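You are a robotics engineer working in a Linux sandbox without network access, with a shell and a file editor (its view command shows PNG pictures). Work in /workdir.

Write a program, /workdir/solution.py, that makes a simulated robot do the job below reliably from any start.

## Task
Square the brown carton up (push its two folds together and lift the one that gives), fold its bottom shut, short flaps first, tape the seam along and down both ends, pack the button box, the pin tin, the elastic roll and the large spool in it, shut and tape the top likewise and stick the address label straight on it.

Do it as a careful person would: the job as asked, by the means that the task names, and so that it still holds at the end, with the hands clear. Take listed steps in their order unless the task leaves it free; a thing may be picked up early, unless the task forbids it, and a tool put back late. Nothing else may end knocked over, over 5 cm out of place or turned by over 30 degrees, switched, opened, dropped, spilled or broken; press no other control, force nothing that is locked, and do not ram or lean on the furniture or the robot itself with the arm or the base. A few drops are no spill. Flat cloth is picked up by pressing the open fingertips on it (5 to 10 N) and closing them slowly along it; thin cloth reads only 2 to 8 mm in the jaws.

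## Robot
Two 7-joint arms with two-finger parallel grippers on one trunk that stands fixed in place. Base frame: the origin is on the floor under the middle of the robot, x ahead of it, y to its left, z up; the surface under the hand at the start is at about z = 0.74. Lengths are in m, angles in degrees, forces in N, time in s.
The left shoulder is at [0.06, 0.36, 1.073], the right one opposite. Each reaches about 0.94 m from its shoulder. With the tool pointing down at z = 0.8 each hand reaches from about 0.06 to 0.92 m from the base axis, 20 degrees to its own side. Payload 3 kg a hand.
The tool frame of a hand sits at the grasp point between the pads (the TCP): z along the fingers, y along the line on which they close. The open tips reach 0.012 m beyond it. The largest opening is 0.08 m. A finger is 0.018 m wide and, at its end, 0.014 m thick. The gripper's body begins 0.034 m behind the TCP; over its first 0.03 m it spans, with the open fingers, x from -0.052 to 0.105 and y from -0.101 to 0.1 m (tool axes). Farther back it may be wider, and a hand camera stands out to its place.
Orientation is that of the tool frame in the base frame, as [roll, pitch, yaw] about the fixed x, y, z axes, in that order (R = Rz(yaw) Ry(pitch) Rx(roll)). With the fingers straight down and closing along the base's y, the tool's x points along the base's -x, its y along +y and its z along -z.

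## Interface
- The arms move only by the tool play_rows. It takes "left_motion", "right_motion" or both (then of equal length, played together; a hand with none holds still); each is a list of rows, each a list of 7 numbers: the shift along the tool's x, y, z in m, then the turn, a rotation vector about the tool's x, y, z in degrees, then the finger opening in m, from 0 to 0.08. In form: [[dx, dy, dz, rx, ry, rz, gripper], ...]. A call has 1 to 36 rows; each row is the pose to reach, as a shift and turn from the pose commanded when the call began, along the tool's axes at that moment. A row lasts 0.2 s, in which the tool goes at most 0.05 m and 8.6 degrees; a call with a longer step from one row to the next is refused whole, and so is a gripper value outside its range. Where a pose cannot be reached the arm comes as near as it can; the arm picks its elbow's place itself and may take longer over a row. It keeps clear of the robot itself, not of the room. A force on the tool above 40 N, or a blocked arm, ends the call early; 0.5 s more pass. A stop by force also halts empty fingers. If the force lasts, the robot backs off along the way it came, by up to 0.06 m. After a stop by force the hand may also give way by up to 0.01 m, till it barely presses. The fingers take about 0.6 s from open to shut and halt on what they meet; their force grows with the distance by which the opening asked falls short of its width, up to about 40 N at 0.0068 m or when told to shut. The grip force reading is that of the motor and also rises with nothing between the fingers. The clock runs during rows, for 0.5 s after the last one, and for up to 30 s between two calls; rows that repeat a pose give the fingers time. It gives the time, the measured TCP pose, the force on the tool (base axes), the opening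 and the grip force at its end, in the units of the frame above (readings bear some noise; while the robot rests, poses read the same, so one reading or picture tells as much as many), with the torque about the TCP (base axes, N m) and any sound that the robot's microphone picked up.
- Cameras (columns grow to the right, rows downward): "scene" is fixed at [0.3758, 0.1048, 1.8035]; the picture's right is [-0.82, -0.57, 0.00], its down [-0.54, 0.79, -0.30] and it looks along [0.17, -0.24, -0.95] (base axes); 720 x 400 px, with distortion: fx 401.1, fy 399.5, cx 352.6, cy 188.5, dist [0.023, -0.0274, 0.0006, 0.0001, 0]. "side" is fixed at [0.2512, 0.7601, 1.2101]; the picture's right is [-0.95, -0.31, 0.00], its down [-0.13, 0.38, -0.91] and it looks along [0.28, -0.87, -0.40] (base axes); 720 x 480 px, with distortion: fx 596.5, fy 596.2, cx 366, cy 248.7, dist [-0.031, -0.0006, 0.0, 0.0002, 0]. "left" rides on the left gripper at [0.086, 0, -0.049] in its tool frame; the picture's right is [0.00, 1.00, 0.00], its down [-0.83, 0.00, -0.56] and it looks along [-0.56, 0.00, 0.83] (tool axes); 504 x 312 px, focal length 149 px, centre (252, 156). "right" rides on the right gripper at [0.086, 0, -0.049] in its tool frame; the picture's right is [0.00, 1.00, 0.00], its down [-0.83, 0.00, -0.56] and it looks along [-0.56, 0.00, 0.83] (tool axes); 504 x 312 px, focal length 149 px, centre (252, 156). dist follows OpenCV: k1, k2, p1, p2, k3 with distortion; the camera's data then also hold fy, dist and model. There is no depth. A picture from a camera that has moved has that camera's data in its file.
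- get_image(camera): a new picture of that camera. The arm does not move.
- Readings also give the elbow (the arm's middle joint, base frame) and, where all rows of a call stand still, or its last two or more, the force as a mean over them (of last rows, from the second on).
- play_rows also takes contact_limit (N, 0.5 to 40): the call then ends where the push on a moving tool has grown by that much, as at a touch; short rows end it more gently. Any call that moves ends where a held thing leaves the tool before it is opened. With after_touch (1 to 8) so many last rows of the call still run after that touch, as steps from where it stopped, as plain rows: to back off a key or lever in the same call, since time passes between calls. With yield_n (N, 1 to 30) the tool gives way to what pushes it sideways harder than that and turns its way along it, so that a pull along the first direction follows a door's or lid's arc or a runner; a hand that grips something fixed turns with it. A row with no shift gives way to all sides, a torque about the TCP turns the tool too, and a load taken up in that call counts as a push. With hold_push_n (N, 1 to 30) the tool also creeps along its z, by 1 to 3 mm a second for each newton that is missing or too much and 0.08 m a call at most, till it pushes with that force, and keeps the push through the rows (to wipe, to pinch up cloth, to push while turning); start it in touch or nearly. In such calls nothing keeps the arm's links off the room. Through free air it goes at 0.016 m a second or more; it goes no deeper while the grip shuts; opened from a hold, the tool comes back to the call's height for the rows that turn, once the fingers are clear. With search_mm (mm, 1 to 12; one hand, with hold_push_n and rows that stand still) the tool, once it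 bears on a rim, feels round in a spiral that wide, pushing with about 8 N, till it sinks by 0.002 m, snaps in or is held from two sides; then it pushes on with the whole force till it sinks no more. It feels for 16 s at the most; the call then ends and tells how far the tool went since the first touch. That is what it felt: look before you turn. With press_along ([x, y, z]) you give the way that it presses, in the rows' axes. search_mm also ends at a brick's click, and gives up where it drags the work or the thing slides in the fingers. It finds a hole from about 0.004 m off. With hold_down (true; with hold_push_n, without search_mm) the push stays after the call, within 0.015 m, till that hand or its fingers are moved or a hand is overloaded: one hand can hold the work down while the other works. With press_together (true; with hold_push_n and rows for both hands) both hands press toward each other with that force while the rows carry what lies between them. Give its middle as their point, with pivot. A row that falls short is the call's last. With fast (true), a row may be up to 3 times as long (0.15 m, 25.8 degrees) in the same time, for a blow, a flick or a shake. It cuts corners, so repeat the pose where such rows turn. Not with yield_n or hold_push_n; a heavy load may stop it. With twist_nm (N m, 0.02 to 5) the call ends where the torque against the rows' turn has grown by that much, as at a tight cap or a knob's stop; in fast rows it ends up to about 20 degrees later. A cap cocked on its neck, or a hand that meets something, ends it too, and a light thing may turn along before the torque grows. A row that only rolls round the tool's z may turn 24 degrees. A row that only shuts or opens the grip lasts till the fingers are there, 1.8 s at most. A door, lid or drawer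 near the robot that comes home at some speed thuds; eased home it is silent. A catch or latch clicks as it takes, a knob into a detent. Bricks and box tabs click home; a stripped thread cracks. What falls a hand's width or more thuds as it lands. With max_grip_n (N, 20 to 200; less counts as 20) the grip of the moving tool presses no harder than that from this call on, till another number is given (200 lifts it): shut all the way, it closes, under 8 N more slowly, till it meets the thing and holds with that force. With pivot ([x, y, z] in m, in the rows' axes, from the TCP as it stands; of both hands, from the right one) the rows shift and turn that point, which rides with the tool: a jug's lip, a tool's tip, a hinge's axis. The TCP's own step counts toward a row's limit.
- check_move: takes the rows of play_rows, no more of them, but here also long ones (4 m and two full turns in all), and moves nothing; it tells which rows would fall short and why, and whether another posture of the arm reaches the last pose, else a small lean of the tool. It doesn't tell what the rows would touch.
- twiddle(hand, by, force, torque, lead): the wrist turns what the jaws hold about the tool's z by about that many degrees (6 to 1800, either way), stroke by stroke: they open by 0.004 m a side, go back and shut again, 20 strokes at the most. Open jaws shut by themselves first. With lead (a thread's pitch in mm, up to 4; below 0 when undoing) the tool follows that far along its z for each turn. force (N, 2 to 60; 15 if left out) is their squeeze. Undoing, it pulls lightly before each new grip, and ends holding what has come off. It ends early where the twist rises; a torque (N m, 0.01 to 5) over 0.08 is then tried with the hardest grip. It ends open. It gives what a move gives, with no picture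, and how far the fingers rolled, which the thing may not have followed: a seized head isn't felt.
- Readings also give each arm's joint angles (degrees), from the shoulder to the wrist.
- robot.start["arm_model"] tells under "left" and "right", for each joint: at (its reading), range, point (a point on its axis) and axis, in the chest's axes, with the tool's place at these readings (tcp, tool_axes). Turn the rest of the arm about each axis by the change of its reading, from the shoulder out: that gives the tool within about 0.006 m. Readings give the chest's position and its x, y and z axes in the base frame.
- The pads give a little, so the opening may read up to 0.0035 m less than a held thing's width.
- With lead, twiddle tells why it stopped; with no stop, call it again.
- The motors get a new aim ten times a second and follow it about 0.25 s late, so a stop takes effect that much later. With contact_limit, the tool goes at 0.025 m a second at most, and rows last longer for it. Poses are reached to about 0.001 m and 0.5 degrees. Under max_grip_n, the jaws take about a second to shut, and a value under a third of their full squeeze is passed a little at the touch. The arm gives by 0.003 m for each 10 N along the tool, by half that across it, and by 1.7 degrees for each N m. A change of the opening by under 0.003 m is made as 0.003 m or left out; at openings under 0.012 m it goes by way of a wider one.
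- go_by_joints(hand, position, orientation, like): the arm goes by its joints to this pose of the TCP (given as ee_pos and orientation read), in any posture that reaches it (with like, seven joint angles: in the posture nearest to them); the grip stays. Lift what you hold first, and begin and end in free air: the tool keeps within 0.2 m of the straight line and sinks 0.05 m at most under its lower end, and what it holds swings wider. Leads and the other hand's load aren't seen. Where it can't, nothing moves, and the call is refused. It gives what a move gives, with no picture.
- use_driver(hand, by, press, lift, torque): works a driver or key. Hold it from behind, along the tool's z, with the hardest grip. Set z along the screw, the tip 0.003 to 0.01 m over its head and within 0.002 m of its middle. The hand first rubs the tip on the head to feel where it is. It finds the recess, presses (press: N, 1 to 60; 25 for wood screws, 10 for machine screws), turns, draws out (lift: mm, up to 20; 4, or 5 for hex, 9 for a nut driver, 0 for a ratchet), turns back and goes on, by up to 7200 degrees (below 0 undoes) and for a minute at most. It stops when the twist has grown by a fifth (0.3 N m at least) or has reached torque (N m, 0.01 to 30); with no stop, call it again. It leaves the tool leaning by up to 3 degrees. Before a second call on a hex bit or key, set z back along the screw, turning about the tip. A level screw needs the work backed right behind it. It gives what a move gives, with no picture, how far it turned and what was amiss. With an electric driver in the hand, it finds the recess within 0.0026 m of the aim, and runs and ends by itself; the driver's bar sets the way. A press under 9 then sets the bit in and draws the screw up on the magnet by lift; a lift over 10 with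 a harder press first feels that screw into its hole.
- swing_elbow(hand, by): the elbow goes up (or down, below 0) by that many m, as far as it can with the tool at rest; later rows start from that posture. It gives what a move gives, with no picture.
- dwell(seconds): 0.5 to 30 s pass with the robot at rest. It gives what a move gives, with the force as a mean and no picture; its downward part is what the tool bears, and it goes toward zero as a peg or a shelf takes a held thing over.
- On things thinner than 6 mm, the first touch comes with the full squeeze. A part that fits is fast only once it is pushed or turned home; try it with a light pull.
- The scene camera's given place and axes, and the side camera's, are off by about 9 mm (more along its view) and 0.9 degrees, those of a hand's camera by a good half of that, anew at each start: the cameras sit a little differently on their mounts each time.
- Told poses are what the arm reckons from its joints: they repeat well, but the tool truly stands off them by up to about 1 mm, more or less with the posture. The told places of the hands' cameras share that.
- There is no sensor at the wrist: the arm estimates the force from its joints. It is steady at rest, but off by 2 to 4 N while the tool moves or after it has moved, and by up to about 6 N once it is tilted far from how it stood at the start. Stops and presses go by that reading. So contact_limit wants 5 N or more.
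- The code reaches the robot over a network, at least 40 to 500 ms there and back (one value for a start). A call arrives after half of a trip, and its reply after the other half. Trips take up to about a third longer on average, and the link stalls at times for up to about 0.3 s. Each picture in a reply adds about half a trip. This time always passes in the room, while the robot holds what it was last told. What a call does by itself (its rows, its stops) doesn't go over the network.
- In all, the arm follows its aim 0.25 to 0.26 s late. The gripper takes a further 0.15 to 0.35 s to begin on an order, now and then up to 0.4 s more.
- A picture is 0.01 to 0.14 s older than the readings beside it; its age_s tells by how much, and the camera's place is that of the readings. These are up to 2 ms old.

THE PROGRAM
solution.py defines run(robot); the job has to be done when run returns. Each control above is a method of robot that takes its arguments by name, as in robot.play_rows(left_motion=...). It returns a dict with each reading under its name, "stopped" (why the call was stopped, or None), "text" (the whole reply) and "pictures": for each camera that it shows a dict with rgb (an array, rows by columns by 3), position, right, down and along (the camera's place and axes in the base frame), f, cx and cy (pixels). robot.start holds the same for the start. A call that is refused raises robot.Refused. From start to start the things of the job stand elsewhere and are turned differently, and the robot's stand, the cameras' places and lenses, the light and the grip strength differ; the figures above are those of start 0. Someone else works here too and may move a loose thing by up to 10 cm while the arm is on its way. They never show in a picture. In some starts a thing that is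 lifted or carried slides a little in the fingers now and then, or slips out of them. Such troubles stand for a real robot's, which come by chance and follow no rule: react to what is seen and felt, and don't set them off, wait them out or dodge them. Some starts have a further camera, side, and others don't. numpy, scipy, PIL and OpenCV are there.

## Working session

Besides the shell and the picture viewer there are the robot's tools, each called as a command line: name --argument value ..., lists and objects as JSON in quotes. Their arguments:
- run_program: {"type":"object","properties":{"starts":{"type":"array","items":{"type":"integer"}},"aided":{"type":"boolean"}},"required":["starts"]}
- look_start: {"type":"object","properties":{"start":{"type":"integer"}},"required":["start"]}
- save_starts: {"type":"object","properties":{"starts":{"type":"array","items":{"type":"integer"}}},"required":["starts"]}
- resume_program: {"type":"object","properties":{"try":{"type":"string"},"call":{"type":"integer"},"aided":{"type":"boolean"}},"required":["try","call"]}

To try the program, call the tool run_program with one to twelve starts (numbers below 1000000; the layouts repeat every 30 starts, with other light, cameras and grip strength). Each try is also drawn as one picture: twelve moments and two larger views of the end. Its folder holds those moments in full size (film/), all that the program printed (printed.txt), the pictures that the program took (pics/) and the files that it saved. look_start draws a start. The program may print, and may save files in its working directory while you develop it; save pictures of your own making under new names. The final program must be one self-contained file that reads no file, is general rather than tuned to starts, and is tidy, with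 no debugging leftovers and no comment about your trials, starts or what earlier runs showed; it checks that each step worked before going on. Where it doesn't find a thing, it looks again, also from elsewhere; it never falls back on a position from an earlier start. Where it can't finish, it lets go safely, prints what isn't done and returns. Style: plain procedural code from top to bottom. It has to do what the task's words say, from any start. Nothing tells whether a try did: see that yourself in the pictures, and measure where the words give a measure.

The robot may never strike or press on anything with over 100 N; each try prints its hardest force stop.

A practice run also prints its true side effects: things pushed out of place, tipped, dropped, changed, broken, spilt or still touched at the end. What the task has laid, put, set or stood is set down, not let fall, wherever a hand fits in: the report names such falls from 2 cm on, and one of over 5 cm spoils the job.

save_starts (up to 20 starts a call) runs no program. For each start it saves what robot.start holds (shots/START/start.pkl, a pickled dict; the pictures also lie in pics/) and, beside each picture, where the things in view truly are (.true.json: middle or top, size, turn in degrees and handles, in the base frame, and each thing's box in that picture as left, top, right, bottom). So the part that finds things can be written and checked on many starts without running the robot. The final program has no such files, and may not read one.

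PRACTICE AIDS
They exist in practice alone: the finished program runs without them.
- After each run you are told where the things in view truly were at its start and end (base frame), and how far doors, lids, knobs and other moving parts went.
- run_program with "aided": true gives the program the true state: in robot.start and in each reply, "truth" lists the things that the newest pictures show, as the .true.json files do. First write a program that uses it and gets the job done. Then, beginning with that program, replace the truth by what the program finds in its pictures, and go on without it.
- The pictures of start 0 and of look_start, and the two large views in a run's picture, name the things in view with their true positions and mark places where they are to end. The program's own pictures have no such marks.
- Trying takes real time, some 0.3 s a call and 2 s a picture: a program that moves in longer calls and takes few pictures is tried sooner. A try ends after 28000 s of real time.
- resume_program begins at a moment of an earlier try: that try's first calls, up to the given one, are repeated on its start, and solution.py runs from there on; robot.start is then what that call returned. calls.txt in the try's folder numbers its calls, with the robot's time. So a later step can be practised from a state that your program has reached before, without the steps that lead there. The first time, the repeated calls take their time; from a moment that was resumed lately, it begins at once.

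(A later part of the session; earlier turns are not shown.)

run_program --starts '[152,153,154,155,156,157,158,159,160,161,162,163]'

```text
start 152: the program ran to its end; ended at 1064 s after 546 calls; force stops 0; side effects: button box was let fall 3 cm into its place; pin tin was let fall 2 cm into its place; elastic roll was let fall 3 cm into its place; picture: runs/115_start152/film.png
truly, at the start (base frame, m): brown carton middle [0.66, -0.128, 0.742], turned -76.0 degrees; button box middle [0.71, 0.101, 0.76], turned 95.0 degrees; brown carton inside top [0.617, -0.139, 0.813], turned -76.0 degrees; pin tin middle [0.706, 0.205, 0.758], turned 87.0 degrees; elastic roll middle [0.622, 0.098, 0.76], turned 92.0 degrees; large spool middle [0.618, 0.202, 0.776], turned 92.0 degrees; address label middle [0.836, 0.106, 0.815], turned -79.0 degrees; brown carton back bottom flap middle [0.609, -0.285, 0.751], turned to 0.0 degrees (shut 90.0, open 0.0); brown carton back wall middle [0.693, -0.264, 0.751], turned to 178.0 degrees (shut 90.0, open 0.0); red tape gun middle [0.724, -0.459, 0.769], turned 13.0 degrees; brown carton back top flap middle [0.777, -0.244, 0.751], turned to 0.0 degrees (shut 90.0, open 0.0); notions board middle [0.664, 0.151, 0.744], turned 92.0 degrees; brown carton front bottom flap middle [0.577, -0.149, 0.742], turned to 0.0 degrees (shut 90.0, open 0.0); brown carton left bottom flap middle [0.573, -0.118, 0.748], turned to 0.0 degrees (shut 90.0, open 0.0); brown carton left wall middle [0.653, -0.099, 0.748], turned to 2.0 degrees (shut 90.0, open 0.0); grey cardigan middle [0.845, 0.359, 0.768], its own corners (two of the hem, then the upper outer ends) [[0.853, 0.433, 0.743], [0.915, 0.28, 0.743], [0.844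, 0.305, 0.745], [0.788, 0.361, 0.742]], the middle of its top edge [0.902, 0.387, 0.742], 16% lying open
truly, at the end (base frame, m): brown carton middle [0.619, -0.141, 0.792], turned -4.0 degrees; button box middle [0.676, -0.208, 0.759], turned 179.0 degrees; brown carton inside top [0.614, -0.213, 0.748], turned -4.0 degrees; pin tin middle [0.555, -0.2, 0.757], turned -4.0 degrees; elastic roll middle [0.613, -0.244, 0.755], turned 83.0 degrees; large spool middle [0.616, -0.196, 0.771], turned 89.0 degrees; address label middle [0.618, -0.215, 0.845], turned -93.0 degrees; notions board middle [0.664, 0.151, 0.744], turned 92.0 degrees; red tape gun middle [0.725, -0.456, 0.769], turned 13.0 degrees; brown carton front top flap middle [0.617, -0.177, 0.843], turned to 90.3 degrees (shut 90.0, open 0.0); brown carton back top flap middle [0.615, -0.249, 0.843], turned to 90.2 degrees (shut 90.0, open 0.0); brown carton back wall middle [0.613, -0.285, 0.792], turned to 91.1 degrees (shut 90.0, open 0.0); brown carton left top flap middle [0.55, -0.208, 0.839], turned to 90.0 degrees (shut 90.0, open 0.0); orange shorts middle [0.825, -0.694, 0.782], its own corners (two of the hem, then the upper outer ends) [[0.777, -0.667, 0.741], [0.812, -0.751, 0.741], [0.863, -0.719, 0.744], [0.862, -0.669, 0.741]], the middle of its top edge [0.899, -0.675, 0.742], 19% lying open; label feeder middle [0.862, 0.11, 0.777], turned -79.0 degrees; brown carton right top flap middle [0.682, -0.218, 0.839], turned to 90.0 degrees (shut 90.0, open 0.0)
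truly, parts that move: brown carton back bottom flap turns from 90 (shut) to 0 (open) degrees: 0 at the start, -0.5 to 90.4 on the way, 90 at the end; brown carton back wall turns from 90 (shut) to 0 (open) degrees: 178 at the start, 45.7 to 178 on the way, 91.1 at the end; brown carton back top flap turns from 90 (shut) to 0 (open) degrees: 0 at the start, -149.2 to 90.4 on the way, 90.2 at the end; brown carton front bottom flap turns from 90 (shut) to 0 (open) degrees: 0 at the start, -0.1 to 90.4 on the way, 90 at the end; brown carton left bottom flap turns from 90 (shut) to 0 (open) degrees: 0 at the start, 0 to 150 on the way, 89.7 at the end; brown carton left wall turns from 90 (shut) to 0 (open) degrees: 2 at the start, 2 to 134.3 on the way, 88.9 at the end; brown carton left top flap turns from 90 (shut) to 0 (open) degrees: 0 at the start, 0 to 145.7 on the way, 90 at the end; brown carton front top flap turns from 90 (shut) to 0 (open) degrees: 0 at the start, -151.1 to 90.4 on the way, 90.3 at the end

start 153: the program ran to its end; ended at 1092 s after 478 calls; force stops 0; side effects: button box was let fall 4 cm into its place; pin tin was let fall 4 cm into its place; picture: runs/115_start153/film.png
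truly, at the start (base frame, m): brown carton middle [0.576, -0.046, 0.742], turned -81.0 degrees; button box middle [0.533, 0.181, 0.76], turned 63.0 degrees; brown carton inside top [0.532, -0.052, 0.813], turned -81.0 degrees; pin tin middle [0.586, 0.271, 0.758], turned 55.0 degrees; elastic roll middle [0.458, 0.226, 0.76], turned 60.0 degrees; large spool middle [0.51, 0.315, 0.776], turned 60.0 degrees; address label middle [0.735, 0.158, 0.815], turned -95.0 degrees; brown carton back top flap middle [0.682, -0.171, 0.751], turned to 0.0 degrees (shut 90.0, open 0.0); brown carton back wall middle [0.597, -0.184, 0.751], turned to 178.0 degrees (shut 90.0, open 0.0); notions board middle [0.522, 0.248, 0.744], turned 60.0 degrees; brown carton back bottom flap middle [0.512, -0.197, 0.751], turned to 0.0 degrees (shut 90.0, open 0.0); grey cardigan middle [0.745, 0.359, 0.768], its own corners (two of the hem, then the upper outer ends) [[0.753, 0.433, 0.743], [0.815, 0.28, 0.743], [0.744, 0.305, 0.745], [0.688, 0.361, 0.742]], the middle of its top edge [0.802, 0.387, 0.742], 16% lying open; brown carton front top flap middle [0.661, -0.032, 0.742], turned to 0.0 degrees (shut 90.0, open 0.0); brown carton left top flap middle [0.653, -0.003, 0.748], turned to 0.0 degrees (shut 90.0, open 0.0); brown carton left wall middle [0.571, -0.016, 0.748], turned to 2.0 degrees (shut 90.0, open 0.0); red tape gun middle [0.591, -0.439, 0.769], turned 26.0 degrees
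truly, at the end (base frame, m): brown carton middle [0.58, -0.128, 0.792], turned 2.0 degrees; button box middle [0.642, -0.183, 0.759], turned -178.0 degrees; brown carton inside top [0.582, -0.2, 0.748], turned 2.0 degrees; pin tin middle [0.529, -0.187, 0.757], turned -177.0 degrees; elastic roll middle [0.581, -0.227, 0.755], turned 70.0 degrees; large spool middle [0.581, -0.18, 0.771], turned 63.0 degrees; address label middle [0.59, -0.2, 0.845], turned -87.0 degrees; red tape gun middle [0.591, -0.445, 0.769], turned 26.0 degrees; notions board middle [0.522, 0.248, 0.744], turned 60.0 degrees; label feeder middle [0.761, 0.156, 0.777], turned -95.0 degrees; orange shorts middle [0.725, -0.694, 0.782], its own corners (two of the hem, then the upper outer ends) [[0.677, -0.667, 0.741], [0.712, -0.751, 0.741], [0.763, -0.719, 0.744], [0.762, -0.669, 0.741]], the middle of its top edge [0.799, -0.675, 0.742], 19% lying open; brown carton front top flap middle [0.581, -0.164, 0.843], turned to 90.3 degrees (shut 90.0, open 0.0); brown carton back top flap middle [0.585, -0.236, 0.843], turned to 90.3 degrees (shut 90.0, open 0.0); brown carton back wall middle [0.586, -0.271, 0.792], turned to 90.8 degrees (shut 90.0, open 0.0); brown carton left top flap middle [0.517, -0.201, 0.839], turned to 89.9 degrees (shut 90.0, open 0.0); grey cardigan middle [0.745, 0.359, 0.768], its own corners (two of the hem, then the upper outer ends) [[0.753, 0.433, 0.743], [0.815, 0.28, 0.743], [0.744, 0.305, 0.745], [0.688, 0.361, 0.742]], the middle of its top edge [0.802, 0.387, 0.742], 16% lying open
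truly, parts that move: brown carton back top flap turns from 90 (shut) to 0 (open) degrees: 0 at the start, -152 to 90.4 on the way, 90.3 at the end; brown carton back wall turns from 90 (shut) to 0 (open) degrees: 178 at the start, 47.1 to 178 on the way, 90.8 at the end; brown carton back bottom flap turns from 90 (shut) to 0 (open) degrees: 0 at the start, -0.1 to 90.4 on the way, 90 at the end; brown carton front top flap turns from 90 (shut) to 0 (open) degrees: 0 at the start, -149.8 to 90.3 on the way, 90.3 at the end; brown carton left top flap turns from 90 (shut) to 0 (open) degrees: 0 at the start, 0 to 144.5 on the way, 89.9 at the end; brown carton left wall turns from 90 (shut) to 0 (open) degrees: 2 at the start, 2 to 132.9 on the way, 89.2 at the end; brown carton left bottom flap turns from 90 (shut) to 0 (open) degrees: 0 at the start, 0 to 148.2 on the way, 89.7 at the end; brown carton front bottom flap turns from 90 (shut) to 0 (open) degrees: 0 at the start, 0 to 90.4 on the way, 90 at the end

start 154: the program ran to its end; ended at 1007 s after 503 calls; force stops 0; side effects: button box was let fall 4 cm into its place; pin tin was let fall 4 cm into its place; elastic roll was let fall 4 cm into its place; picture: runs/115_start154/film.png
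truly, at the start (base frame, m): brown carton middle [0.617, -0.205, 0.742], turned -44.0 degrees; button box middle [0.599, 0.01, 0.76], turned 71.0 degrees; brown carton inside top [0.586, -0.237, 0.813], turned -44.0 degrees; pin tin middle [0.638, 0.106, 0.758], turned 63.0 degrees; elastic roll middle [0.518, 0.042, 0.76], turned 68.0 degrees; large spool middle [0.557, 0.139, 0.776], turned 68.0 degrees; address label middle [0.797, -0.028, 0.815], turned -103.0 degrees; brown carton back bottom flap middle [0.657, -0.364, 0.751], turned to 0.0 degrees (shut 90.0, open 0.0); brown carton front bottom flap middle [0.557, -0.267, 0.742], turned to 0.0 degrees (shut 90.0, open 0.0); brown carton left bottom flap middle [0.538, -0.243, 0.748], turned to 0.0 degrees (shut 90.0, open 0.0); brown carton back wall middle [0.717, -0.303, 0.751], turned to 178.0 degrees (shut 90.0, open 0.0); red tape gun middle [0.64, -0.613, 0.769], turned 25.0 degrees; brown carton left wall middle [0.596, -0.184, 0.748], turned to 2.0 degrees (shut 90.0, open 0.0); notions board middle [0.578, 0.074, 0.744], turned 68.0 degrees; brown carton back top flap middle [0.778, -0.241, 0.751], turned to 0.0 degrees (shut 90.0, open 0.0); brown carton front top flap middle [0.678, -0.143, 0.742], turned to 0.0 degrees (shut 90.0, open 0.0)
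truly, at the end (base frame, m): brown carton middle [0.611, -0.16, 0.792], turned -3.0 degrees; button box middle [0.665, -0.227, 0.759], turned 177.0 degrees; brown carton inside top [0.607, -0.231, 0.748], turned -3.0 degrees; pin tin middle [0.547, -0.22, 0.757], turned 178.0 degrees; elastic roll middle [0.603, -0.258, 0.755], turned 64.0 degrees; large spool middle [0.606, -0.208, 0.771], turned 66.0 degrees; address label middle [0.618, -0.232, 0.845], turned -92.0 degrees; red tape gun middle [0.643, -0.616, 0.769], turned 25.0 degrees; notions board middle [0.578, 0.074, 0.744], turned 68.0 degrees; brown carton front top flap middle [0.609, -0.195, 0.843], turned to 90.3 degrees (shut 90.0, open 0.0); brown carton back top flap middle [0.606, -0.268, 0.843], turned to 90.2 degrees (shut 90.0, open 0.0); brown carton back wall middle [0.604, -0.303, 0.792], turned to 90.3 degrees (shut 90.0, open 0.0); grey cardigan middle [0.795, 0.209, 0.768], its own corners (two of the hem, then the upper outer ends) [[0.803, 0.283, 0.743], [0.865, 0.13, 0.743], [0.794, 0.155, 0.745], [0.738, 0.211, 0.742]], the middle of its top edge [0.853, 0.237, 0.742], 16% lying open; brown carton left top flap middle [0.542, -0.228, 0.839], turned to 90.0 degrees (shut 90.0, open 0.0); label feeder middle [0.822, -0.033, 0.777], turned -103.0 degrees; brown carton right top flap middle [0.674, -0.235, 0.839], turned to 90.0 degrees (shut 90.0, open 0.0)
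truly, parts that move: brown carton back bottom flap turns from 90 (shut) to 0 (open) degrees: 0 at the start, -0.8 to 90.4 on the way, 90 at the end; brown carton front bottom flap turns from 90 (shut) to 0 (open) degrees: 0 at the start, 0 to 90.4 on the way, 90 at the end; brown carton left bottom flap turns from 90 (shut) to 0 (open) degrees: 0 at the start, 0 to 150.9 on the way, 89.7 at the end; brown carton back wall turns from 90 (shut) to 0 (open) degrees: 178 at the start, 45.7 to 178 on the way, 90.3 at the end; brown carton left wall turns from 90 (shut) to 0 (open) degrees: 2 at the start, 2 to 134.3 on the way, 89.7 at the end; brown carton back top flap turns from 90 (shut) to 0 (open) degrees: 0 at the start, -153.3 to 90.4 on the way, 90.2 at the end; brown carton front top flap turns from 90 (shut) to 0 (open) degrees: 0 at the start, -151.5 to 90.4 on the way, 90.3 at the end; brown carton left top flap turns from 90 (shut) to 0 (open) degrees: 0 at the start, 0 to 144.2 on the way, 90 at the end

start 155: the program ran to its end; ended at 992 s after 495 calls; force stops 0; side effects: button box was let fall 4 cm into its place; pin tin was let fall 3 cm into its place; picture: runs/115_start155/film.png
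truly, at the start (base frame, m): brown carton middle [0.58, -0.269, 0.742], turned -51.0 degrees; button box middle [0.558, 0.136, 0.76], turned -114.0 degrees; brown carton inside top [0.546, -0.297, 0.813], turned -51.0 degrees; pin tin middle [0.511, 0.044, 0.758], turned -122.0 degrees; elastic roll middle [0.637, 0.097, 0.76], turned -117.0 degrees; large spool middle [0.59, 0.004, 0.776], turned -117.0 degrees; address label middle [0.787, -0.026, 0.815], turned -96.0 degrees; notions board middle [0.574, 0.07, 0.744], turned -117.0 degrees; brown carton left bottom flap middle [0.497, -0.298, 0.748], turned to 0.0 degrees (shut 90.0, open 0.0); brown carton front bottom flap middle [0.513, -0.324, 0.742], turned to 0.0 degrees (shut 90.0, open 0.0); brown carton left wall middle [0.561, -0.246, 0.748], turned to 2.0 degrees (shut 90.0, open 0.0); brown carton left top flap middle [0.625, -0.193, 0.748], turned to 0.0 degrees (shut 90.0, open 0.0); grey cardigan middle [0.795, 0.209, 0.768], its own corners (two of the hem, then the upper outer ends) [[0.803, 0.283, 0.743], [0.865, 0.13, 0.743], [0.794, 0.155, 0.745], [0.738, 0.211, 0.742]], the middle of its top edge [0.853, 0.237, 0.742], 16% lying open; brown carton back bottom flap middle [0.602, -0.432, 0.751], turned to 0.0 degrees (shut 90.0, open 0.0); brown carton front top flap middle [0.647, -0.214, 0.742], turned to 0.0 degrees (shut 90.0, open 0.0); brown carton back wall middle [0.669, -0.377, 0.751], turned to 178.0 degrees (shut 90.0, open 0.0)
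truly, at the end (base frame, m): brown carton middle [0.612, -0.161, 0.792], turned -6.0 degrees; button box middle [0.664, -0.228, 0.759], turned -3.0 degrees; brown carton inside top [0.604, -0.232, 0.748], turned -6.0 degrees; pin tin middle [0.546, -0.211, 0.757], turned 174.0 degrees; elastic roll middle [0.6, -0.255, 0.756], turned -121.0 degrees; large spool middle [0.603, -0.207, 0.771], turned -123.0 degrees; address label middle [0.606, -0.234, 0.845], turned -95.0 degrees; notions board middle [0.574, 0.07, 0.744], turned -117.0 degrees; red tape gun middle [0.676, -0.557, 0.769], turned 11.0 degrees; brown carton front top flap middle [0.608, -0.196, 0.843], turned to 90.3 degrees (shut 90.0, open 0.0); brown carton back top flap middle [0.601, -0.268, 0.843], turned to 90.2 degrees (shut 90.0, open 0.0); brown carton back wall middle [0.597, -0.303, 0.792], turned to 90.4 degrees (shut 90.0, open 0.0); grey cardigan middle [0.795, 0.209, 0.768], its own corners (two of the hem, then the upper outer ends) [[0.803, 0.283, 0.743], [0.865, 0.13, 0.743], [0.794, 0.155, 0.745], [0.738, 0.211, 0.742]], the middle of its top edge [0.853, 0.237, 0.742], 16% lying open; brown carton left top flap middle [0.539, -0.225, 0.839], turned to 89.9 degrees (shut 90.0, open 0.0); label feeder middle [0.813, -0.029, 0.777], turned -96.0 degrees; brown carton right top flap middle [0.67, -0.239, 0.839], turned to 89.9 degrees (shut 90.0, open 0.0)
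truly, parts that move: brown carton left bottom flap turns from 90 (shut) to 0 (open) degrees: 0 at the start, 0 to 148.2 on the way, 89.7 at the end; brown carton front bottom flap turns from 90 (shut) to 0 (open) degrees: 0 at the start, 0 to 90.4 on the way, 90 at the end; brown carton left wall turns from 90 (shut) to 0 (open) degrees: 2 at the start, 2 to 133.5 on the way, 89.6 at the end; brown carton left top flap turns from 90 (shut) to 0 (open) degrees: 0 at the start, 0 to 145.7 on the way, 89.9 at the end; brown carton back bottom flap turns from 90 (shut) to 0 (open) degrees: 0 at the start, -0.3 to 90.4 on the way, 90 at the end; brown carton front top flap turns from 90 (shut) to 0 (open) degrees: 0 at the start, -151 to 90.4 on the way, 90.3 at the end; brown carton back wall turns from 90 (shut) to 0 (open) degrees: 178 at the start, 46.5 to 178 on the way, 90.4 at the end; brown carton back top flap turns from 90 (shut) to 0 (open) degrees: 0 at the start, -153.2 to 90.4 on the way, 90.2 at the end

start 156: the program ran to its end; ended at 1220 s after 529 calls; force stops 0; side effects: button box was let fall 4 cm into its place; pin tin was let fall 4 cm into its place; elastic roll was let fall 2 cm into its place; picture: runs/115_start156/film.png
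truly, at the start (base frame, m): brown carton middle [0.464, -0.192, 0.742], turned -62.0 degrees; button box middle [0.4, 0.102, 0.76], turned -86.0 degrees; brown carton inside top [0.424, -0.213, 0.813], turned -62.0 degrees; pin tin middle [0.402, -0.002, 0.758], turned -94.0 degrees; elastic roll middle [0.488, 0.104, 0.76], turned -89.0 degrees; large spool middle [0.49, 0.0, 0.776], turned -89.0 degrees; address label middle [0.624, 0.046, 0.815], turned -95.0 degrees; brown carton back bottom flap middle [0.452, -0.356, 0.751], turned to 0.0 degrees (shut 90.0, open 0.0); brown carton back wall middle [0.529, -0.316, 0.751], turned to 178.0 degrees (shut 90.0, open 0.0); brown carton front bottom flap middle [0.387, -0.232, 0.742], turned to 0.0 degrees (shut 90.0, open 0.0); brown carton left bottom flap middle [0.377, -0.204, 0.748], turned to 0.0 degrees (shut 90.0, open 0.0); brown carton left wall middle [0.45, -0.166, 0.748], turned to 2.0 degrees (shut 90.0, open 0.0); brown carton back top flap middle [0.605, -0.276, 0.751], turned to 0.0 degrees (shut 90.0, open 0.0); brown carton front top flap middle [0.54, -0.152, 0.742], turned to 0.0 degrees (shut 90.0, open 0.0); brown carton left top flap middle [0.523, -0.127, 0.748], turned to 0.0 degrees (shut 90.0, open 0.0); label feeder middle [0.65, 0.043, 0.777], turned -95.0 degrees
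truly, at the end (base frame, m): brown carton middle [0.528, -0.13, 0.792], turned 14.0 degrees; button box middle [0.603, -0.171, 0.759], turned 16.0 degrees; brown carton inside top [0.545, -0.2, 0.748], turned 14.0 degrees; pin tin middle [0.485, -0.201, 0.757], turned -167.0 degrees; elastic roll middle [0.555, -0.222, 0.756], turned -78.0 degrees; large spool middle [0.54, -0.178, 0.771], turned -73.0 degrees; address label middle [0.556, -0.198, 0.845], turned -77.0 degrees; red tape gun middle [0.489, -0.539, 0.769], turned 11.0 degrees; label feeder middle [0.65, 0.043, 0.777], turned -95.0 degrees; notions board middle [0.445, 0.051, 0.744], turned -89.0 degrees; grey cardigan middle [0.645, 0.259, 0.768], its own corners (two of the hem, then the upper outer ends) [[0.653, 0.333, 0.743], [0.715, 0.18, 0.743], [0.644, 0.205, 0.745], [0.588, 0.261, 0.742]], the middle of its top edge [0.703, 0.287, 0.742], 16% lying open; brown carton front top flap middle [0.537, -0.165, 0.843], turned to 90.3 degrees (shut 90.0, open 0.0); brown carton back top flap middle [0.556, -0.235, 0.843], turned to 90.2 degrees (shut 90.0, open 0.0); brown carton back wall middle [0.564, -0.269, 0.792], turned to 90.8 degrees (shut 90.0, open 0.0); brown carton left top flap middle [0.482, -0.215, 0.839], turned to 90.0 degrees (shut 90.0, open 0.0); orange shorts middle [0.625, -0.794, 0.782], its own corners (two of the hem, then the upper outer ends) [[0.577, -0.767, 0.741], [0.612, -0.851, 0.741], [0.663, -0.819, 0.744], [0.662, -0.769, 0.741]], the middle of its top edge [0.699, -0.775, 0.742], 19% lying open
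truly, parts that move: brown carton back bottom flap turns from 90 (shut) to 0 (open) degrees: 0 at the start, -0.1 to 90.4 on the way, 90 at the end; brown carton back wall turns from 90 (shut) to 0 (open) degrees: 178 at the start, 45 to 178 on the way, 90.8 at the end; brown carton front bottom flap turns from 90 (shut) to 0 (open) degrees: 0 at the start, 0 to 90.4 on the way, 90 at the end; brown carton left bottom flap turns from 90 (shut) to 0 (open) degrees: 0 at the start, 0 to 148.2 on the way, 89.7 at the end; brown carton left wall turns from 90 (shut) to 0 (open) degrees: 2 at the start, 2 to 135 on the way, 89.2 at the end; brown carton back top flap turns from 90 (shut) to 0 (open) degrees: 0 at the start, -151.4 to 90.4 on the way, 90.2 at the end; brown carton front top flap turns from 90 (shut) to 0 (open) degrees: 0 at the start, -154.5 to 90.4 on the way, 90.3 at the end; brown carton left top flap turns from 90 (shut) to 0 (open) degrees: 0 at the start, 0 to 151.6 on the way, 90 at the end

start 157: the program ran to its end; ended at 1056 s after 491 calls; force stops 0; side effects: button box was let fall 3 cm into its place; pin tin was let fall 4 cm into its place; picture: runs/115_start157/film.png
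truly, at the start (base frame, m): brown carton middle [0.651, -0.278, 0.742], turned -44.0 degrees; button box middle [0.596, 0.052, 0.76], turned -87.0 degrees; brown carton inside top [0.62, -0.31, 0.813], turned -44.0 degrees; pin tin middle [0.596, -0.052, 0.758], turned -95.0 degrees; elastic roll middle [0.684, 0.052, 0.76], turned -90.0 degrees; large spool middle [0.684, -0.052, 0.776], turned -90.0 degrees; address label middle [0.834, -0.014, 0.815], turned -104.0 degrees; brown carton left bottom flap middle [0.572, -0.316, 0.748], turned to 0.0 degrees (shut 90.0, open 0.0); brown carton front bottom flap middle [0.591, -0.34, 0.742], turned to 0.0 degrees (shut 90.0, open 0.0); brown carton left wall middle [0.629, -0.257, 0.748], turned to 2.0 degrees (shut 90.0, open 0.0); brown carton left top flap middle [0.687, -0.197, 0.748], turned to 0.0 degrees (shut 90.0, open 0.0); notions board middle [0.64, 0.0, 0.744], turned -90.0 degrees; brown carton back bottom flap middle [0.692, -0.437, 0.751], turned to 0.0 degrees (shut 90.0, open 0.0); brown carton front top flap middle [0.711, -0.215, 0.742], turned to 0.0 degrees (shut 90.0, open 0.0); brown carton back wall middle [0.752, -0.375, 0.751], turned to 178.0 degrees (shut 90.0, open 0.0); brown carton back top flap middle [0.812, -0.312, 0.751], turned to 0.0 degrees (shut 90.0, open 0.0)
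truly, at the end (base frame, m): brown carton middle [0.627, -0.192, 0.792], turned -7.0 degrees; button box middle [0.675, -0.284, 0.759], turned 173.0 degrees; brown carton inside top [0.618, -0.263, 0.748], turned -7.0 degrees; pin tin middle [0.561, -0.273, 0.757], turned 174.0 degrees; elastic roll middle [0.621, -0.236, 0.755], turned -45.0 degrees; large spool middle [0.615, -0.297, 0.771], turned -97.0 degrees; address label middle [0.617, -0.264, 0.845], turned -95.0 degrees; red tape gun middle [0.679, -0.624, 0.769], turned 12.0 degrees; notions board middle [0.64, 0.0, 0.744], turned -90.0 degrees; brown carton front top flap middle [0.623, -0.227, 0.843], turned to 90.3 degrees (shut 90.0, open 0.0); brown carton back top flap middle [0.617, -0.299, 0.843], turned to 90.2 degrees (shut 90.0, open 0.0); brown carton back wall middle [0.613, -0.335, 0.792], turned to 91.2 degrees (shut 90.0, open 0.0); brown carton left top flap middle [0.554, -0.255, 0.839], turned to 89.9 degrees (shut 90.0, open 0.0); brown carton right top flap middle [0.685, -0.272, 0.839], turned to 89.9 degrees (shut 90.0, open 0.0); brown carton left wall middle [0.519, -0.251, 0.792], turned to 88.8 degrees (shut 90.0, open 0.0); label feeder middle [0.858, -0.02, 0.777], turned -104.0 degrees
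truly, parts that move: brown carton left bottom flap turns from 90 (shut) to 0 (open) degrees: 0 at the start, 0 to 149.5 on the way, 89.7 at the end; brown carton front bottom flap turns from 90 (shut) to 0 (open) degrees: 0 at the start, 0 to 90.4 on the way, 90 at the end; brown carton left wall turns from 90 (shut) to 0 (open) degrees: 2 at the start, 2 to 135 on the way, 88.8 at the end; brown carton left top flap turns from 90 (shut) to 0 (open) degrees: 0 at the start, 0 to 144.6 on the way, 89.9 at the end; brown carton back bottom flap turns from 90 (shut) to 0 (open) degrees: 0 at the start, 0 to 90.4 on the way, 90 at the end; brown carton front top flap turns from 90 (shut) to 0 (open) degrees: 0 at the start, -154 to 90.3 on the way, 90.3 at the end; brown carton back wall turns from 90 (shut) to 0 (open) degrees: 178 at the start, 45 to 178 on the way, 91.2 at the end; brown carton back top flap turns from 90 (shut) to 0 (open) degrees: 0 at the start, -149.3 to 90.4 on the way, 90.2 at the end

start 158: the program ran to its end; ended at 967 s after 480 calls; force stops 1, the hardest at 40 N; side effects: button box was let fall 4 cm into its place; pin tin was let fall 4 cm into its place; elastic roll was let fall 4 cm into its place; picture: runs/115_start158/film.png
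truly, at the start (base frame, m): brown carton middle [0.57, -0.191, 0.742], turned -67.0 degrees; button box middle [0.446, 0.102, 0.76], turned -87.0 degrees; brown carton inside top [0.529, -0.208, 0.813], turned -67.0 degrees; pin tin middle [0.446, -0.002, 0.758], turned -95.0 degrees; elastic roll middle [0.534, 0.102, 0.76], turned -90.0 degrees; large spool middle [0.534, -0.002, 0.776], turned -90.0 degrees; address label middle [0.645, 0.021, 0.815], turned -92.0 degrees; brown carton left bottom flap middle [0.483, -0.194, 0.748], turned to 0.0 degrees (shut 90.0, open 0.0); brown carton front bottom flap middle [0.49, -0.224, 0.742], turned to 0.0 degrees (shut 90.0, open 0.0); brown carton back bottom flap middle [0.544, -0.353, 0.751], turned to 0.0 degrees (shut 90.0, open 0.0); brown carton left wall middle [0.559, -0.163, 0.748], turned to 2.0 degrees (shut 90.0, open 0.0); brown carton back wall middle [0.624, -0.32, 0.751], turned to 178.0 degrees (shut 90.0, open 0.0); grey cardigan middle [0.695, 0.259, 0.768], its own corners (two of the hem, then the upper outer ends) [[0.703, 0.333, 0.743], [0.765, 0.18, 0.743], [0.694, 0.205, 0.745], [0.638, 0.261, 0.742]], the middle of its top edge [0.753, 0.287, 0.742], 16% lying open; brown carton left top flap middle [0.635, -0.131, 0.748], turned to 0.0 degrees (shut 90.0, open 0.0); brown carton front top flap middle [0.65, -0.158, 0.742], turned to 0.0 degrees (shut 90.0, open 0.0); brown carton back top flap middle [0.704, -0.287, 0.751], turned to 0.0 degrees (shut 90.0, open 0.0)
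truly, at the end (base frame, m): brown carton middle [0.548, -0.138, 0.792], turned 12.0 degrees; button box middle [0.622, -0.185, 0.759], turned 12.0 degrees; brown carton inside top [0.563, -0.208, 0.748], turned 12.0 degrees; pin tin middle [0.504, -0.212, 0.757], turned -170.0 degrees; elastic roll middle [0.573, -0.243, 0.755], turned -73.0 degrees; large spool middle [0.557, -0.187, 0.771], turned -78.0 degrees; address label middle [0.57, -0.21, 0.845], turned -78.0 degrees; red tape gun middle [0.55, -0.558, 0.769], turned 10.0 degrees; notions board middle [0.49, 0.05, 0.744], turned -90.0 degrees; label feeder middle [0.671, 0.019, 0.777], turned -92.0 degrees; grey cardigan middle [0.695, 0.259, 0.768], its own corners (two of the hem, then the upper outer ends) [[0.703, 0.333, 0.743], [0.765, 0.18, 0.743], [0.694, 0.205, 0.745], [0.638, 0.261, 0.742]], the middle of its top edge [0.753, 0.287, 0.742], 16% lying open; brown carton front top flap middle [0.555, -0.173, 0.843], turned to 90.3 degrees (shut 90.0, open 0.0); brown carton back top flap middle [0.571, -0.243, 0.843], turned to 90.2 degrees (shut 90.0, open 0.0); brown carton back wall middle [0.578, -0.278, 0.792], turned to 90.3 degrees (shut 90.0, open 0.0); brown carton left top flap middle [0.498, -0.222, 0.839], turned to 90.0 degrees (shut 90.0, open 0.0); brown carton right top flap middle [0.628, -0.194, 0.839], turned to 90.0 degrees (shut 90.0, open 0.0)
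truly, parts that move: brown carton left bottom flap turns from 90 (shut) to 0 (open) degrees: 0 at the start, 0 to 148.8 on the way, 89.7 at the end; brown carton front bottom flap turns from 90 (shut) to 0 (open) degrees: 0 at the start, -0.3 to 90.4 on the way, 90 at the end; brown carton back bottom flap turns from 90 (shut) to 0 (open) degrees: 0 at the start, -0.7 to 90.4 on the way, 90 at the end; brown carton left wall turns from 90 (shut) to 0 (open) degrees: 2 at the start, 2 to 134.6 on the way, 89.7 at the end; brown carton back wall turns from 90 (shut) to 0 (open) degrees: 178 at the start, 45.4 to 178 on the way, 90.3 at the end; brown carton left top flap turns from 90 (shut) to 0 (open) degrees: 0 at the start, 0 to 145.9 on the way, 90 at the end; brown carton front top flap turns from 90 (shut) to 0 (open) degrees: 0 at the start, -152.2 to 90.4 on the way, 90.3 at the end; brown carton back top flap turns from 90 (shut) to 0 (open) degrees: 0 at the start, -151.8 to 90.3 on the way, 90.2 at the end

start 159: the program ran to its end; ended at 1189 s after 525 calls; force stops 0; side effects: button box was let fall 4 cm into its place; pin tin was let fall 4 cm into its place; picture: runs/115_start159/film.png
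truly, at the start (base frame, m): brown carton middle [0.658, -0.248, 0.742], turned -107.0 degrees; button box middle [0.596, 0.102, 0.76], turned -87.0 degrees; brown carton inside top [0.615, -0.235, 0.813], turned -107.0 degrees; pin tin middle [0.596, -0.002, 0.758], turned -95.0 degrees; elastic roll middle [0.684, 0.102, 0.76], turned -90.0 degrees; large spool middle [0.684, -0.002, 0.776], turned -90.0 degrees; address label middle [0.833, 0.016, 0.815], turned -76.0 degrees; grey cardigan middle [0.845, 0.259, 0.768], its own corners (two of the hem, then the upper outer ends) [[0.853, 0.333, 0.743], [0.915, 0.18, 0.743], [0.844, 0.205, 0.745], [0.788, 0.261, 0.742]], the middle of its top edge [0.903, 0.287, 0.742], 16% lying open; notions board middle [0.64, 0.05, 0.744], turned -90.0 degrees; brown carton back bottom flap middle [0.534, -0.356, 0.751], turned to 0.0 degrees (shut 90.0, open 0.0); brown carton back wall middle [0.617, -0.382, 0.751], turned to 178.0 degrees (shut 90.0, open 0.0); brown carton right bottom flap middle [0.529, -0.386, 0.744], turned to -0.0 degrees (shut 90.0, open 0.0); brown carton front bottom flap middle [0.575, -0.223, 0.742], turned to 0.0 degrees (shut 90.0, open 0.0); brown carton left bottom flap middle [0.588, -0.195, 0.748], turned to 0.0 degrees (shut 90.0, open 0.0); brown carton left wall middle [0.667, -0.219, 0.748], turned to 2.0 degrees (shut 90.0, open 0.0); brown carton back top flap middle [0.699, -0.407, 0.751], turned to 0.0 degrees (shut 90.0, open 0.0)
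truly, at the end (base frame, m): brown carton middle [0.642, -0.13, 0.792], turned -10.0 degrees; button box middle [0.692, -0.229, 0.759], turned 170.0 degrees; brown carton inside top [0.63, -0.2, 0.748], turned -10.0 degrees; pin tin middle [0.571, -0.213, 0.757], turned 173.0 degrees; elastic roll middle [0.632, -0.18, 0.755], turned -154.0 degrees; large spool middle [0.618, -0.249, 0.771], turned 146.0 degrees; address label middle [0.639, -0.202, 0.845], turned -97.0 degrees; notions board middle [0.64, 0.05, 0.744], turned -90.0 degrees; red tape gun middle [0.719, -0.571, 0.769], turned 0.0 degrees; brown carton front top flap middle [0.636, -0.165, 0.843], turned to 90.3 degrees (shut 90.0, open 0.0); brown carton back top flap middle [0.628, -0.237, 0.843], turned to 90.2 degrees (shut 90.0, open 0.0); brown carton back wall middle [0.622, -0.272, 0.792], turned to 91.8 degrees (shut 90.0, open 0.0); brown carton left top flap middle [0.567, -0.189, 0.839], turned to 89.9 degrees (shut 90.0, open 0.0); brown carton right top flap middle [0.697, -0.213, 0.839], turned to 89.9 degrees (shut 90.0, open 0.0); brown carton left wall middle [0.531, -0.184, 0.792], turned to 88.2 degrees (shut 90.0, open 0.0); grey cardigan middle [0.845, 0.259, 0.768], its own corners (two of the hem, then the upper outer ends) [[0.853, 0.333, 0.743], [0.915, 0.18, 0.743], [0.844, 0.205, 0.745], [0.788, 0.261, 0.742]], the middle of its top edge [0.903, 0.287, 0.742], 16% lying open
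truly, parts that move: brown carton back bottom flap turns from 90 (shut) to 0 (open) degrees: 0 at the start, -1 to 90.4 on the way, 90 at the end; brown carton back wall turns from 90 (shut) to 0 (open) degrees: 178 at the start, 45.3 to 178 on the way, 91.8 at the end; brown carton right bottom flap turns from 90 (shut) to 0 (open) degrees: -0 at the start, -0 to 150.1 on the way, 89.7 at the end; brown carton front bottom flap turns from 90 (shut) to 0 (open) degrees: 0 at the start, 0 to 90.4 on the way, 90 at the end; brown carton left bottom flap turns from 90 (shut) to 0 (open) degrees: 0 at the start, 0 to 151 on the way, 89.7 at the end; brown carton left wall turns from 90 (shut) to 0 (open) degrees: 2 at the start, 2 to 134.7 on the way, 88.2 at the end; brown carton back top flap turns from 90 (shut) to 0 (open) degrees: 0 at the start, -154.6 to 90.3 on the way, 90.2 at the end; brown carton front top flap turns from 90 (shut) to 0 (open) degrees: 0 at the start, -148.1 to 90.3 on the way, 90.3 at the end

start 160: the program ran to its end; ended at 1023 s after 498 calls; force stops 0; side effects: button box was let fall 3 cm into its place; pin tin was let fall 4 cm into its place; elastic roll was let fall 4 cm into its place; picture: runs/115_start160/film.png
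truly, at the start (base frame, m): brown carton middle [0.548, -0.129, 0.742], turned -68.0 degrees; button box middle [0.445, 0.289, 0.76], turned -103.0 degrees; brown carton inside top [0.506, -0.145, 0.813], turned -68.0 degrees; pin tin middle [0.416, 0.189, 0.758], turned -111.0 degrees; elastic roll middle [0.53, 0.265, 0.76], turned -106.0 degrees; large spool middle [0.501, 0.165, 0.776], turned -106.0 degrees; address label middle [0.703, 0.114, 0.815], turned -78.0 degrees; grey cardigan middle [0.695, 0.359, 0.768], its own corners (two of the hem, then the upper outer ends) [[0.703, 0.433, 0.743], [0.765, 0.28, 0.743], [0.694, 0.305, 0.745], [0.638, 0.361, 0.742]], the middle of its top edge [0.752, 0.387, 0.742], 16% lying open; brown carton back wall middle [0.6, -0.259, 0.751], turned to 178.0 degrees (shut 90.0, open 0.0); brown carton back top flap middle [0.68, -0.226, 0.751], turned to 0.0 degrees (shut 90.0, open 0.0); brown carton back bottom flap middle [0.519, -0.291, 0.751], turned to 0.0 degrees (shut 90.0, open 0.0); brown carton right top flap middle [0.687, -0.256, 0.744], turned to -0.0 degrees (shut 90.0, open 0.0); red tape gun middle [0.567, -0.443, 0.769], turned -11.0 degrees; notions board middle [0.473, 0.227, 0.744], turned -106.0 degrees; brown carton left wall middle [0.537, -0.101, 0.748], turned to 2.0 degrees (shut 90.0, open 0.0); brown carton front top flap middle [0.628, -0.097, 0.742], turned to 0.0 degrees (shut 90.0, open 0.0)
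truly, at the end (base frame, m): brown carton middle [0.542, -0.145, 0.792], turned 12.0 degrees; button box middle [0.613, -0.194, 0.759], turned 12.0 degrees; brown carton inside top [0.557, -0.215, 0.748], turned 12.0 degrees; pin tin middle [0.499, -0.218, 0.757], turned -168.0 degrees; elastic roll middle [0.561, -0.24, 0.755], turned -94.0 degrees; large spool middle [0.551, -0.194, 0.771], turned -92.0 degrees; address label middle [0.559, -0.218, 0.845], turned -77.0 degrees; red tape gun middle [0.567, -0.443, 0.769], turned -11.0 degrees; notions board middle [0.473, 0.227, 0.744], turned -106.0 degrees; orange shorts middle [0.675, -0.694, 0.782], its own corners (two of the hem, then the upper outer ends) [[0.627, -0.667, 0.741], [0.662, -0.751, 0.741], [0.713, -0.719, 0.744], [0.712, -0.669, 0.741]], the middle of its top edge [0.749, -0.675, 0.742], 19% lying open; label feeder middle [0.729, 0.119, 0.777], turned -78.0 degrees; brown carton front top flap middle [0.55, -0.18, 0.843], turned to 90.3 degrees (shut 90.0, open 0.0); brown carton back top flap middle [0.568, -0.25, 0.843], turned to 90.2 degrees (shut 90.0, open 0.0); brown carton back wall middle [0.575, -0.285, 0.792], turned to 91.2 degrees (shut 90.0, open 0.0); brown carton left top flap middle [0.494, -0.228, 0.839], turned to 90.0 degrees (shut 90.0, open 0.0); brown carton right top flap middle [0.624, -0.202, 0.839], turned to 90.0 degrees (shut 90.0, open 0.0)
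truly, parts that move: brown carton back wall turns from 90 (shut) to 0 (open) degrees: 178 at the start, 45 to 178 on the way, 91.2 at the end; brown carton back top flap turns from 90 (shut) to 0 (open) degrees: 0 at the start, -153.5 to 90.4 on the way, 90.2 at the end; brown carton back bottom flap turns from 90 (shut) to 0 (open) degrees: 0 at the start, -0.2 to 90.4 on the way, 90 at the end; brown carton right top flap turns from 90 (shut) to 0 (open) degrees: -0 at the start, -0 to 151.4 on the way, 90 at the end; brown carton left wall turns from 90 (shut) to 0 (open) degrees: 2 at the start, 2 to 135 on the way, 88.8 at the end; brown carton front top flap turns from 90 (shut) to 0 (open) degrees: 0 at the start, -149.9 to 90.4 on the way, 90.3 at the end; brown carton front bottom flap turns from 90 (shut) to 0 (open) degrees: 0 at the start, 0 to 90.4 on the way, 90 at the end; brown carton left bottom flap turns from 90 (shut) to 0 (open) degrees: 0 at the start, 0 to 151.6 on the way, 89.7 at the end

start 161: the program ran to its end; ended at 1015 s after 500 calls; force stops 0; side effects: button box was let fall 4 cm into its place; pin tin was let fall 4 cm into its place; elastic roll was let fall 3 cm into its place; picture: runs/115_start161/film.png
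truly, at the start (base frame, m): brown carton middle [0.635, -0.106, 0.742], turned -103.0 degrees; button box middle [0.505, 0.208, 0.76], turned -94.0 degrees; brown carton inside top [0.591, -0.096, 0.813], turned -103.0 degrees; pin tin middle [0.493, 0.105, 0.758], turned -102.0 degrees; elastic roll middle [0.593, 0.198, 0.76], turned -97.0 degrees; large spool middle [0.581, 0.095, 0.776], turned -97.0 degrees; address label middle [0.727, 0.123, 0.815], turned -62.0 degrees; brown carton back bottom flap middle [0.518, -0.222, 0.751], turned to 0.0 degrees (shut 90.0, open 0.0); brown carton back wall middle [0.602, -0.242, 0.751], turned to 178.0 degrees (shut 90.0, open 0.0); brown carton front bottom flap middle [0.551, -0.086, 0.742], turned to 0.0 degrees (shut 90.0, open 0.0); brown carton left bottom flap middle [0.562, -0.058, 0.748], turned to 0.0 degrees (shut 90.0, open 0.0); brown carton back top flap middle [0.686, -0.262, 0.751], turned to 0.0 degrees (shut 90.0, open 0.0); brown carton left wall middle [0.642, -0.077, 0.748], turned to 2.0 degrees (shut 90.0, open 0.0); brown carton front top flap middle [0.719, -0.126, 0.742], turned to 0.0 degrees (shut 90.0, open 0.0); brown carton left top flap middle [0.722, -0.096, 0.748], turned to 0.0 degrees (shut 90.0, open 0.0); red tape gun middle [0.609, -0.446, 0.769], turned 18.0 degrees
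truly, at the end (base frame, m): brown carton middle [0.561, -0.145, 0.792], turned 8.0 degrees; button box middle [0.628, -0.196, 0.759], turned 8.0 degrees; brown carton inside top [0.572, -0.216, 0.748], turned 8.0 degrees; pin tin middle [0.513, -0.212, 0.757], turned -172.0 degrees; elastic roll middle [0.574, -0.244, 0.755], turned -81.0 degrees; large spool middle [0.568, -0.197, 0.771], turned -85.0 degrees; address label middle [0.58, -0.218, 0.845], turned -82.0 degrees; notions board middle [0.543, 0.151, 0.744], turned -97.0 degrees; red tape gun middle [0.61, -0.446, 0.769], turned 18.0 degrees; label feeder middle [0.75, 0.136, 0.777], turned -61.0 degrees; orange shorts middle [0.725, -0.694, 0.782], its own corners (two of the hem, then the upper outer ends) [[0.677, -0.667, 0.741], [0.712, -0.751, 0.741], [0.763, -0.719, 0.744], [0.762, -0.669, 0.741]], the middle of its top edge [0.799, -0.675, 0.742], 19% lying open; brown carton front top flap middle [0.567, -0.181, 0.843], turned to 90.3 degrees (shut 90.0, open 0.0); brown carton back top flap middle [0.579, -0.252, 0.843], turned to 90.2 degrees (shut 90.0, open 0.0); brown carton back wall middle [0.584, -0.287, 0.792], turned to 90.9 degrees (shut 90.0, open 0.0); brown carton left top flap middle [0.507, -0.226, 0.839], turned to 90.0 degrees (shut 90.0, open 0.0); brown carton right top flap middle [0.638, -0.207, 0.839], turned to 90.0 degrees (shut 90.0, open 0.0)
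truly, parts that move: brown carton back bottom flap turns from 90 (shut) to 0 (open) degrees: 0 at the start, -0.2 to 90.4 on the way, 90 at the end; brown carton back wall turns from 90 (shut) to 0 (open) degrees: 178 at the start, 45 to 178 on the way, 90.9 at the end; brown carton front bottom flap turns from 90 (shut) to 0 (open) degrees: 0 at the start, 0 to 90.4 on the way, 90 at the end; brown carton left bottom flap turns from 90 (shut) to 0 (open) degrees: 0 at the start, 0 to 148.7 on the way, 89.7 at the end; brown carton back top flap turns from 90 (shut) to 0 (open) degrees: 0 at the start, -151.9 to 90.4 on the way, 90.2 at the end; brown carton left wall turns from 90 (shut) to 0 (open) degrees: 2 at the start, 2 to 135 on the way, 89.1 at the end; brown carton front top flap turns from 90 (shut) to 0 (open) degrees: 0 at the start, -153 to 90.4 on the way, 90.3 at the end; brown carton left top flap turns from 90 (shut) to 0 (open) degrees: 0 at the start, 0 to 144.1 on the way, 90 at the end

start 162: the program ran to its end; ended at 955 s after 480 calls; force stops 0; side effects: button box was let fall 3 cm into its place; pin tin was let fall 4 cm into its place; elastic roll was let fall 3 cm into its place; picture: runs/115_start162/film.png
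truly, at the start (base frame, m): brown carton middle [0.714, -0.152, 0.742], turned -109.0 degrees; button box middle [0.596, 0.152, 0.76], turned -87.0 degrees; brown carton inside top [0.672, -0.138, 0.813], turned -109.0 degrees; pin tin middle [0.596, 0.048, 0.758], turned -95.0 degrees; elastic roll middle [0.684, 0.152, 0.76], turned -90.0 degrees; large spool middle [0.684, 0.048, 0.776], turned -90.0 degrees; address label middle [0.819, 0.07, 0.815], turned -90.0 degrees; brown carton back bottom flap middle [0.586, -0.256, 0.751], turned to 0.0 degrees (shut 90.0, open 0.0); brown carton right bottom flap middle [0.58, -0.286, 0.744], turned to -0.0 degrees (shut 90.0, open 0.0); brown carton back wall middle [0.668, -0.284, 0.751], turned to 178.0 degrees (shut 90.0, open 0.0); brown carton front bottom flap middle [0.632, -0.124, 0.742], turned to 0.0 degrees (shut 90.0, open 0.0); brown carton left bottom flap middle [0.646, -0.097, 0.748], turned to 0.0 degrees (shut 90.0, open 0.0); notions board middle [0.64, 0.1, 0.744], turned -90.0 degrees; brown carton back top flap middle [0.75, -0.313, 0.751], turned to 0.0 degrees (shut 90.0, open 0.0); brown carton left wall middle [0.724, -0.124, 0.748], turned to 2.0 degrees (shut 90.0, open 0.0); brown carton front top flap middle [0.795, -0.18, 0.742], turned to 0.0 degrees (shut 90.0, open 0.0)
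truly, at the end (base frame, m): brown carton middle [0.641, -0.133, 0.792], turned -10.0 degrees; button box middle [0.688, -0.206, 0.759], turned -9.0 degrees; brown carton inside top [0.629, -0.204, 0.748], turned -10.0 degrees; pin tin middle [0.572, -0.184, 0.757], turned 172.0 degrees; elastic roll middle [0.621, -0.23, 0.755], turned -104.0 degrees; large spool middle [0.632, -0.179, 0.771], turned -54.0 degrees; address label middle [0.637, -0.204, 0.845], turned -100.0 degrees; notions board middle [0.64, 0.1, 0.744], turned -90.0 degrees; red tape gun middle [0.711, -0.521, 0.769], turned 10.0 degrees; brown carton back top flap middle [0.623, -0.24, 0.843], turned to 90.2 degrees (shut 90.0, open 0.0); brown carton front top flap middle [0.635, -0.169, 0.843], turned to 90.3 degrees (shut 90.0, open 0.0); brown carton back wall middle [0.617, -0.275, 0.792], turned to 90.5 degrees (shut 90.0, open 0.0); brown carton left top flap middle [0.564, -0.192, 0.839], turned to 90.0 degrees (shut 90.0, open 0.0); label feeder middle [0.845, 0.07, 0.777], turned -90.0 degrees; brown carton right top flap middle [0.694, -0.216, 0.839], turned to 90.0 degrees (shut 90.0, open 0.0); brown carton left wall middle [0.529, -0.186, 0.792], turned to 89.5 degrees (shut 90.0, open 0.0)
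truly, parts that move: brown carton back bottom flap turns from 90 (shut) to 0 (open) degrees: 0 at the start, -0.2 to 90.5 on the way, 90 at the end; brown carton right bottom flap turns from 90 (shut) to 0 (open) degrees: -0 at the start, -0 to 150.7 on the way, 89.7 at the end; brown carton back wall turns from 90 (shut) to 0 (open) degrees: 178 at the start, 45 to 178 on the way, 90.5 at the end; brown carton front bottom flap turns from 90 (shut) to 0 (open) degrees: 0 at the start, 0 to 90.5 on the way, 90 at the end; brown carton left bottom flap turns from 90 (shut) to 0 (open) degrees: 0 at the start, 0 to 149.1 on the way, 89.7 at the end; brown carton back top flap turns from 90 (shut) to 0 (open) degrees: 0 at the start, -151.4 to 90.4 on the way, 90.2 at the end; brown carton left wall turns from 90 (shut) to 0 (open) degrees: 2 at the start, 2 to 135 on the way, 89.5 at the end; brown carton front top flap turns from 90 (shut) to 0 (open) degrees: 0 at the start, -152.1 to 90.3 on the way, 90.3 at the end

start 163: the program ran to its end; ended at 1108 s after 480 calls; force stops 0; side effects: button box was let fall 4 cm into its place; pin tin was let fall 3 cm into its place; elastic roll was let fall 4 cm into its place; picture: runs/115_start163/film.png
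truly, at the start (base frame, m): brown carton middle [0.558, -0.079, 0.742], turned -99.0 degrees; button box middle [0.446, 0.252, 0.76], turned -87.0 degrees; brown carton inside top [0.514, -0.072, 0.813], turned -99.0 degrees; pin tin middle [0.446, 0.148, 0.758], turned -95.0 degrees; elastic roll middle [0.534, 0.252, 0.76], turned -90.0 degrees; large spool middle [0.534, 0.148, 0.776], turned -90.0 degrees; address label middle [0.642, 0.158, 0.815], turned -90.0 degrees; brown carton back top flap middle [0.621, -0.231, 0.751], turned to 0.0 degrees (shut 90.0, open 0.0); brown carton front top flap middle [0.643, -0.093, 0.742], turned to 0.0 degrees (shut 90.0, open 0.0); brown carton left top flap middle [0.644, -0.063, 0.748], turned to 0.0 degrees (shut 90.0, open 0.0); brown carton back wall middle [0.535, -0.217, 0.751], turned to 178.0 degrees (shut 90.0, open 0.0); brown carton left wall middle [0.562, -0.05, 0.748], turned to 2.0 degrees (shut 90.0, open 0.0); carton leaflet middle [0.898, -0.221, 0.873], turned -100.0 degrees; grey cardigan middle [0.695, 0.409, 0.768], its own corners (two of the hem, then the upper outer ends) [[0.703, 0.483, 0.743], [0.765, 0.33, 0.743], [0.694, 0.355, 0.745], [0.638, 0.411, 0.742]], the middle of its top edge [0.752, 0.437, 0.742], 16% lying open; brown carton back bottom flap middle [0.45, -0.204, 0.751], turned to 0.0 degrees (shut 90.0, open 0.0); brown carton left bottom flap middle [0.481, -0.036, 0.748], turned to 0.0 degrees (shut 90.0, open 0.0)
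truly, at the end (base frame, m): brown carton middle [0.546, -0.146, 0.792], turned 11.0 degrees; button box middle [0.619, -0.193, 0.759], turned 13.0 degrees; brown carton inside top [0.561, -0.216, 0.748], turned 11.0 degrees; pin tin middle [0.501, -0.218, 0.757], turned -168.0 degrees; elastic roll middle [0.57, -0.248, 0.756], turned -81.0 degrees; large spool middle [0.555, -0.196, 0.771], turned -79.0 degrees; address label middle [0.562, -0.215, 0.845], turned -78.0 degrees; label feeder middle [0.668, 0.158, 0.777], turned -90.0 degrees; notions board middle [0.49, 0.2, 0.744], turned -90.0 degrees; red tape gun middle [0.55, -0.418, 0.769], turned 13.0 degrees; orange shorts middle [0.675, -0.644, 0.782], its own corners (two of the hem, then the upper outer ends) [[0.627, -0.617, 0.741], [0.662, -0.701, 0.741], [0.713, -0.669, 0.744], [0.712, -0.619, 0.741]], the middle of its top edge [0.749, -0.625, 0.742], 19% lying open; brown carton front top flap middle [0.553, -0.181, 0.843], turned to 90.2 degrees (shut 90.0, open 0.0); brown carton back top flap middle [0.571, -0.251, 0.843], turned to 90.2 degrees (shut 90.0, open 0.0); brown carton back wall middle [0.578, -0.286, 0.792], turned to 91.4 degrees (shut 90.0, open 0.0); brown carton left top flap middle [0.497, -0.228, 0.839], turned to 89.9 degrees (shut 90.0, open 0.0); brown carton right top flap middle [0.627, -0.204, 0.839], turned to 89.9 degrees (shut 90.0, open 0.0)
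truly, parts that move: brown carton back top flap turns from 90 (shut) to 0 (open) degrees: 0 at the start, -153.8 to 90.4 on the way, 90.2 at the end; brown carton front top flap turns from 90 (shut) to 0 (open) degrees: 0 at the start, -151.3 to 90.4 on the way, 90.2 at the end; brown carton left top flap turns from 90 (shut) to 0 (open) degrees: 0 at the start, 0 to 144.7 on the way, 89.9 at the end; brown carton back wall turns from 90 (shut) to 0 (open) degrees: 178 at the start, 45.1 to 178 on the way, 91.4 at the end; brown carton left wall turns from 90 (shut) to 0 (open) degrees: 2 at the start, 2 to 134.9 on the way, 88.6 at the end; brown carton back bottom flap turns from 90 (shut) to 0 (open) degrees: 0 at the start, -0.1 to 90.4 on the way, 90 at the end; brown carton left bottom flap turns from 90 (shut) to 0 (open) degrees: 0 at the start, 0 to 156.2 on the way, 89.7 at the end; brown carton right bottom flap turns from 90 (shut) to 0 (open) degrees: -0 at the start, -0 to 154.8 on the way, 89.7 at the end
```

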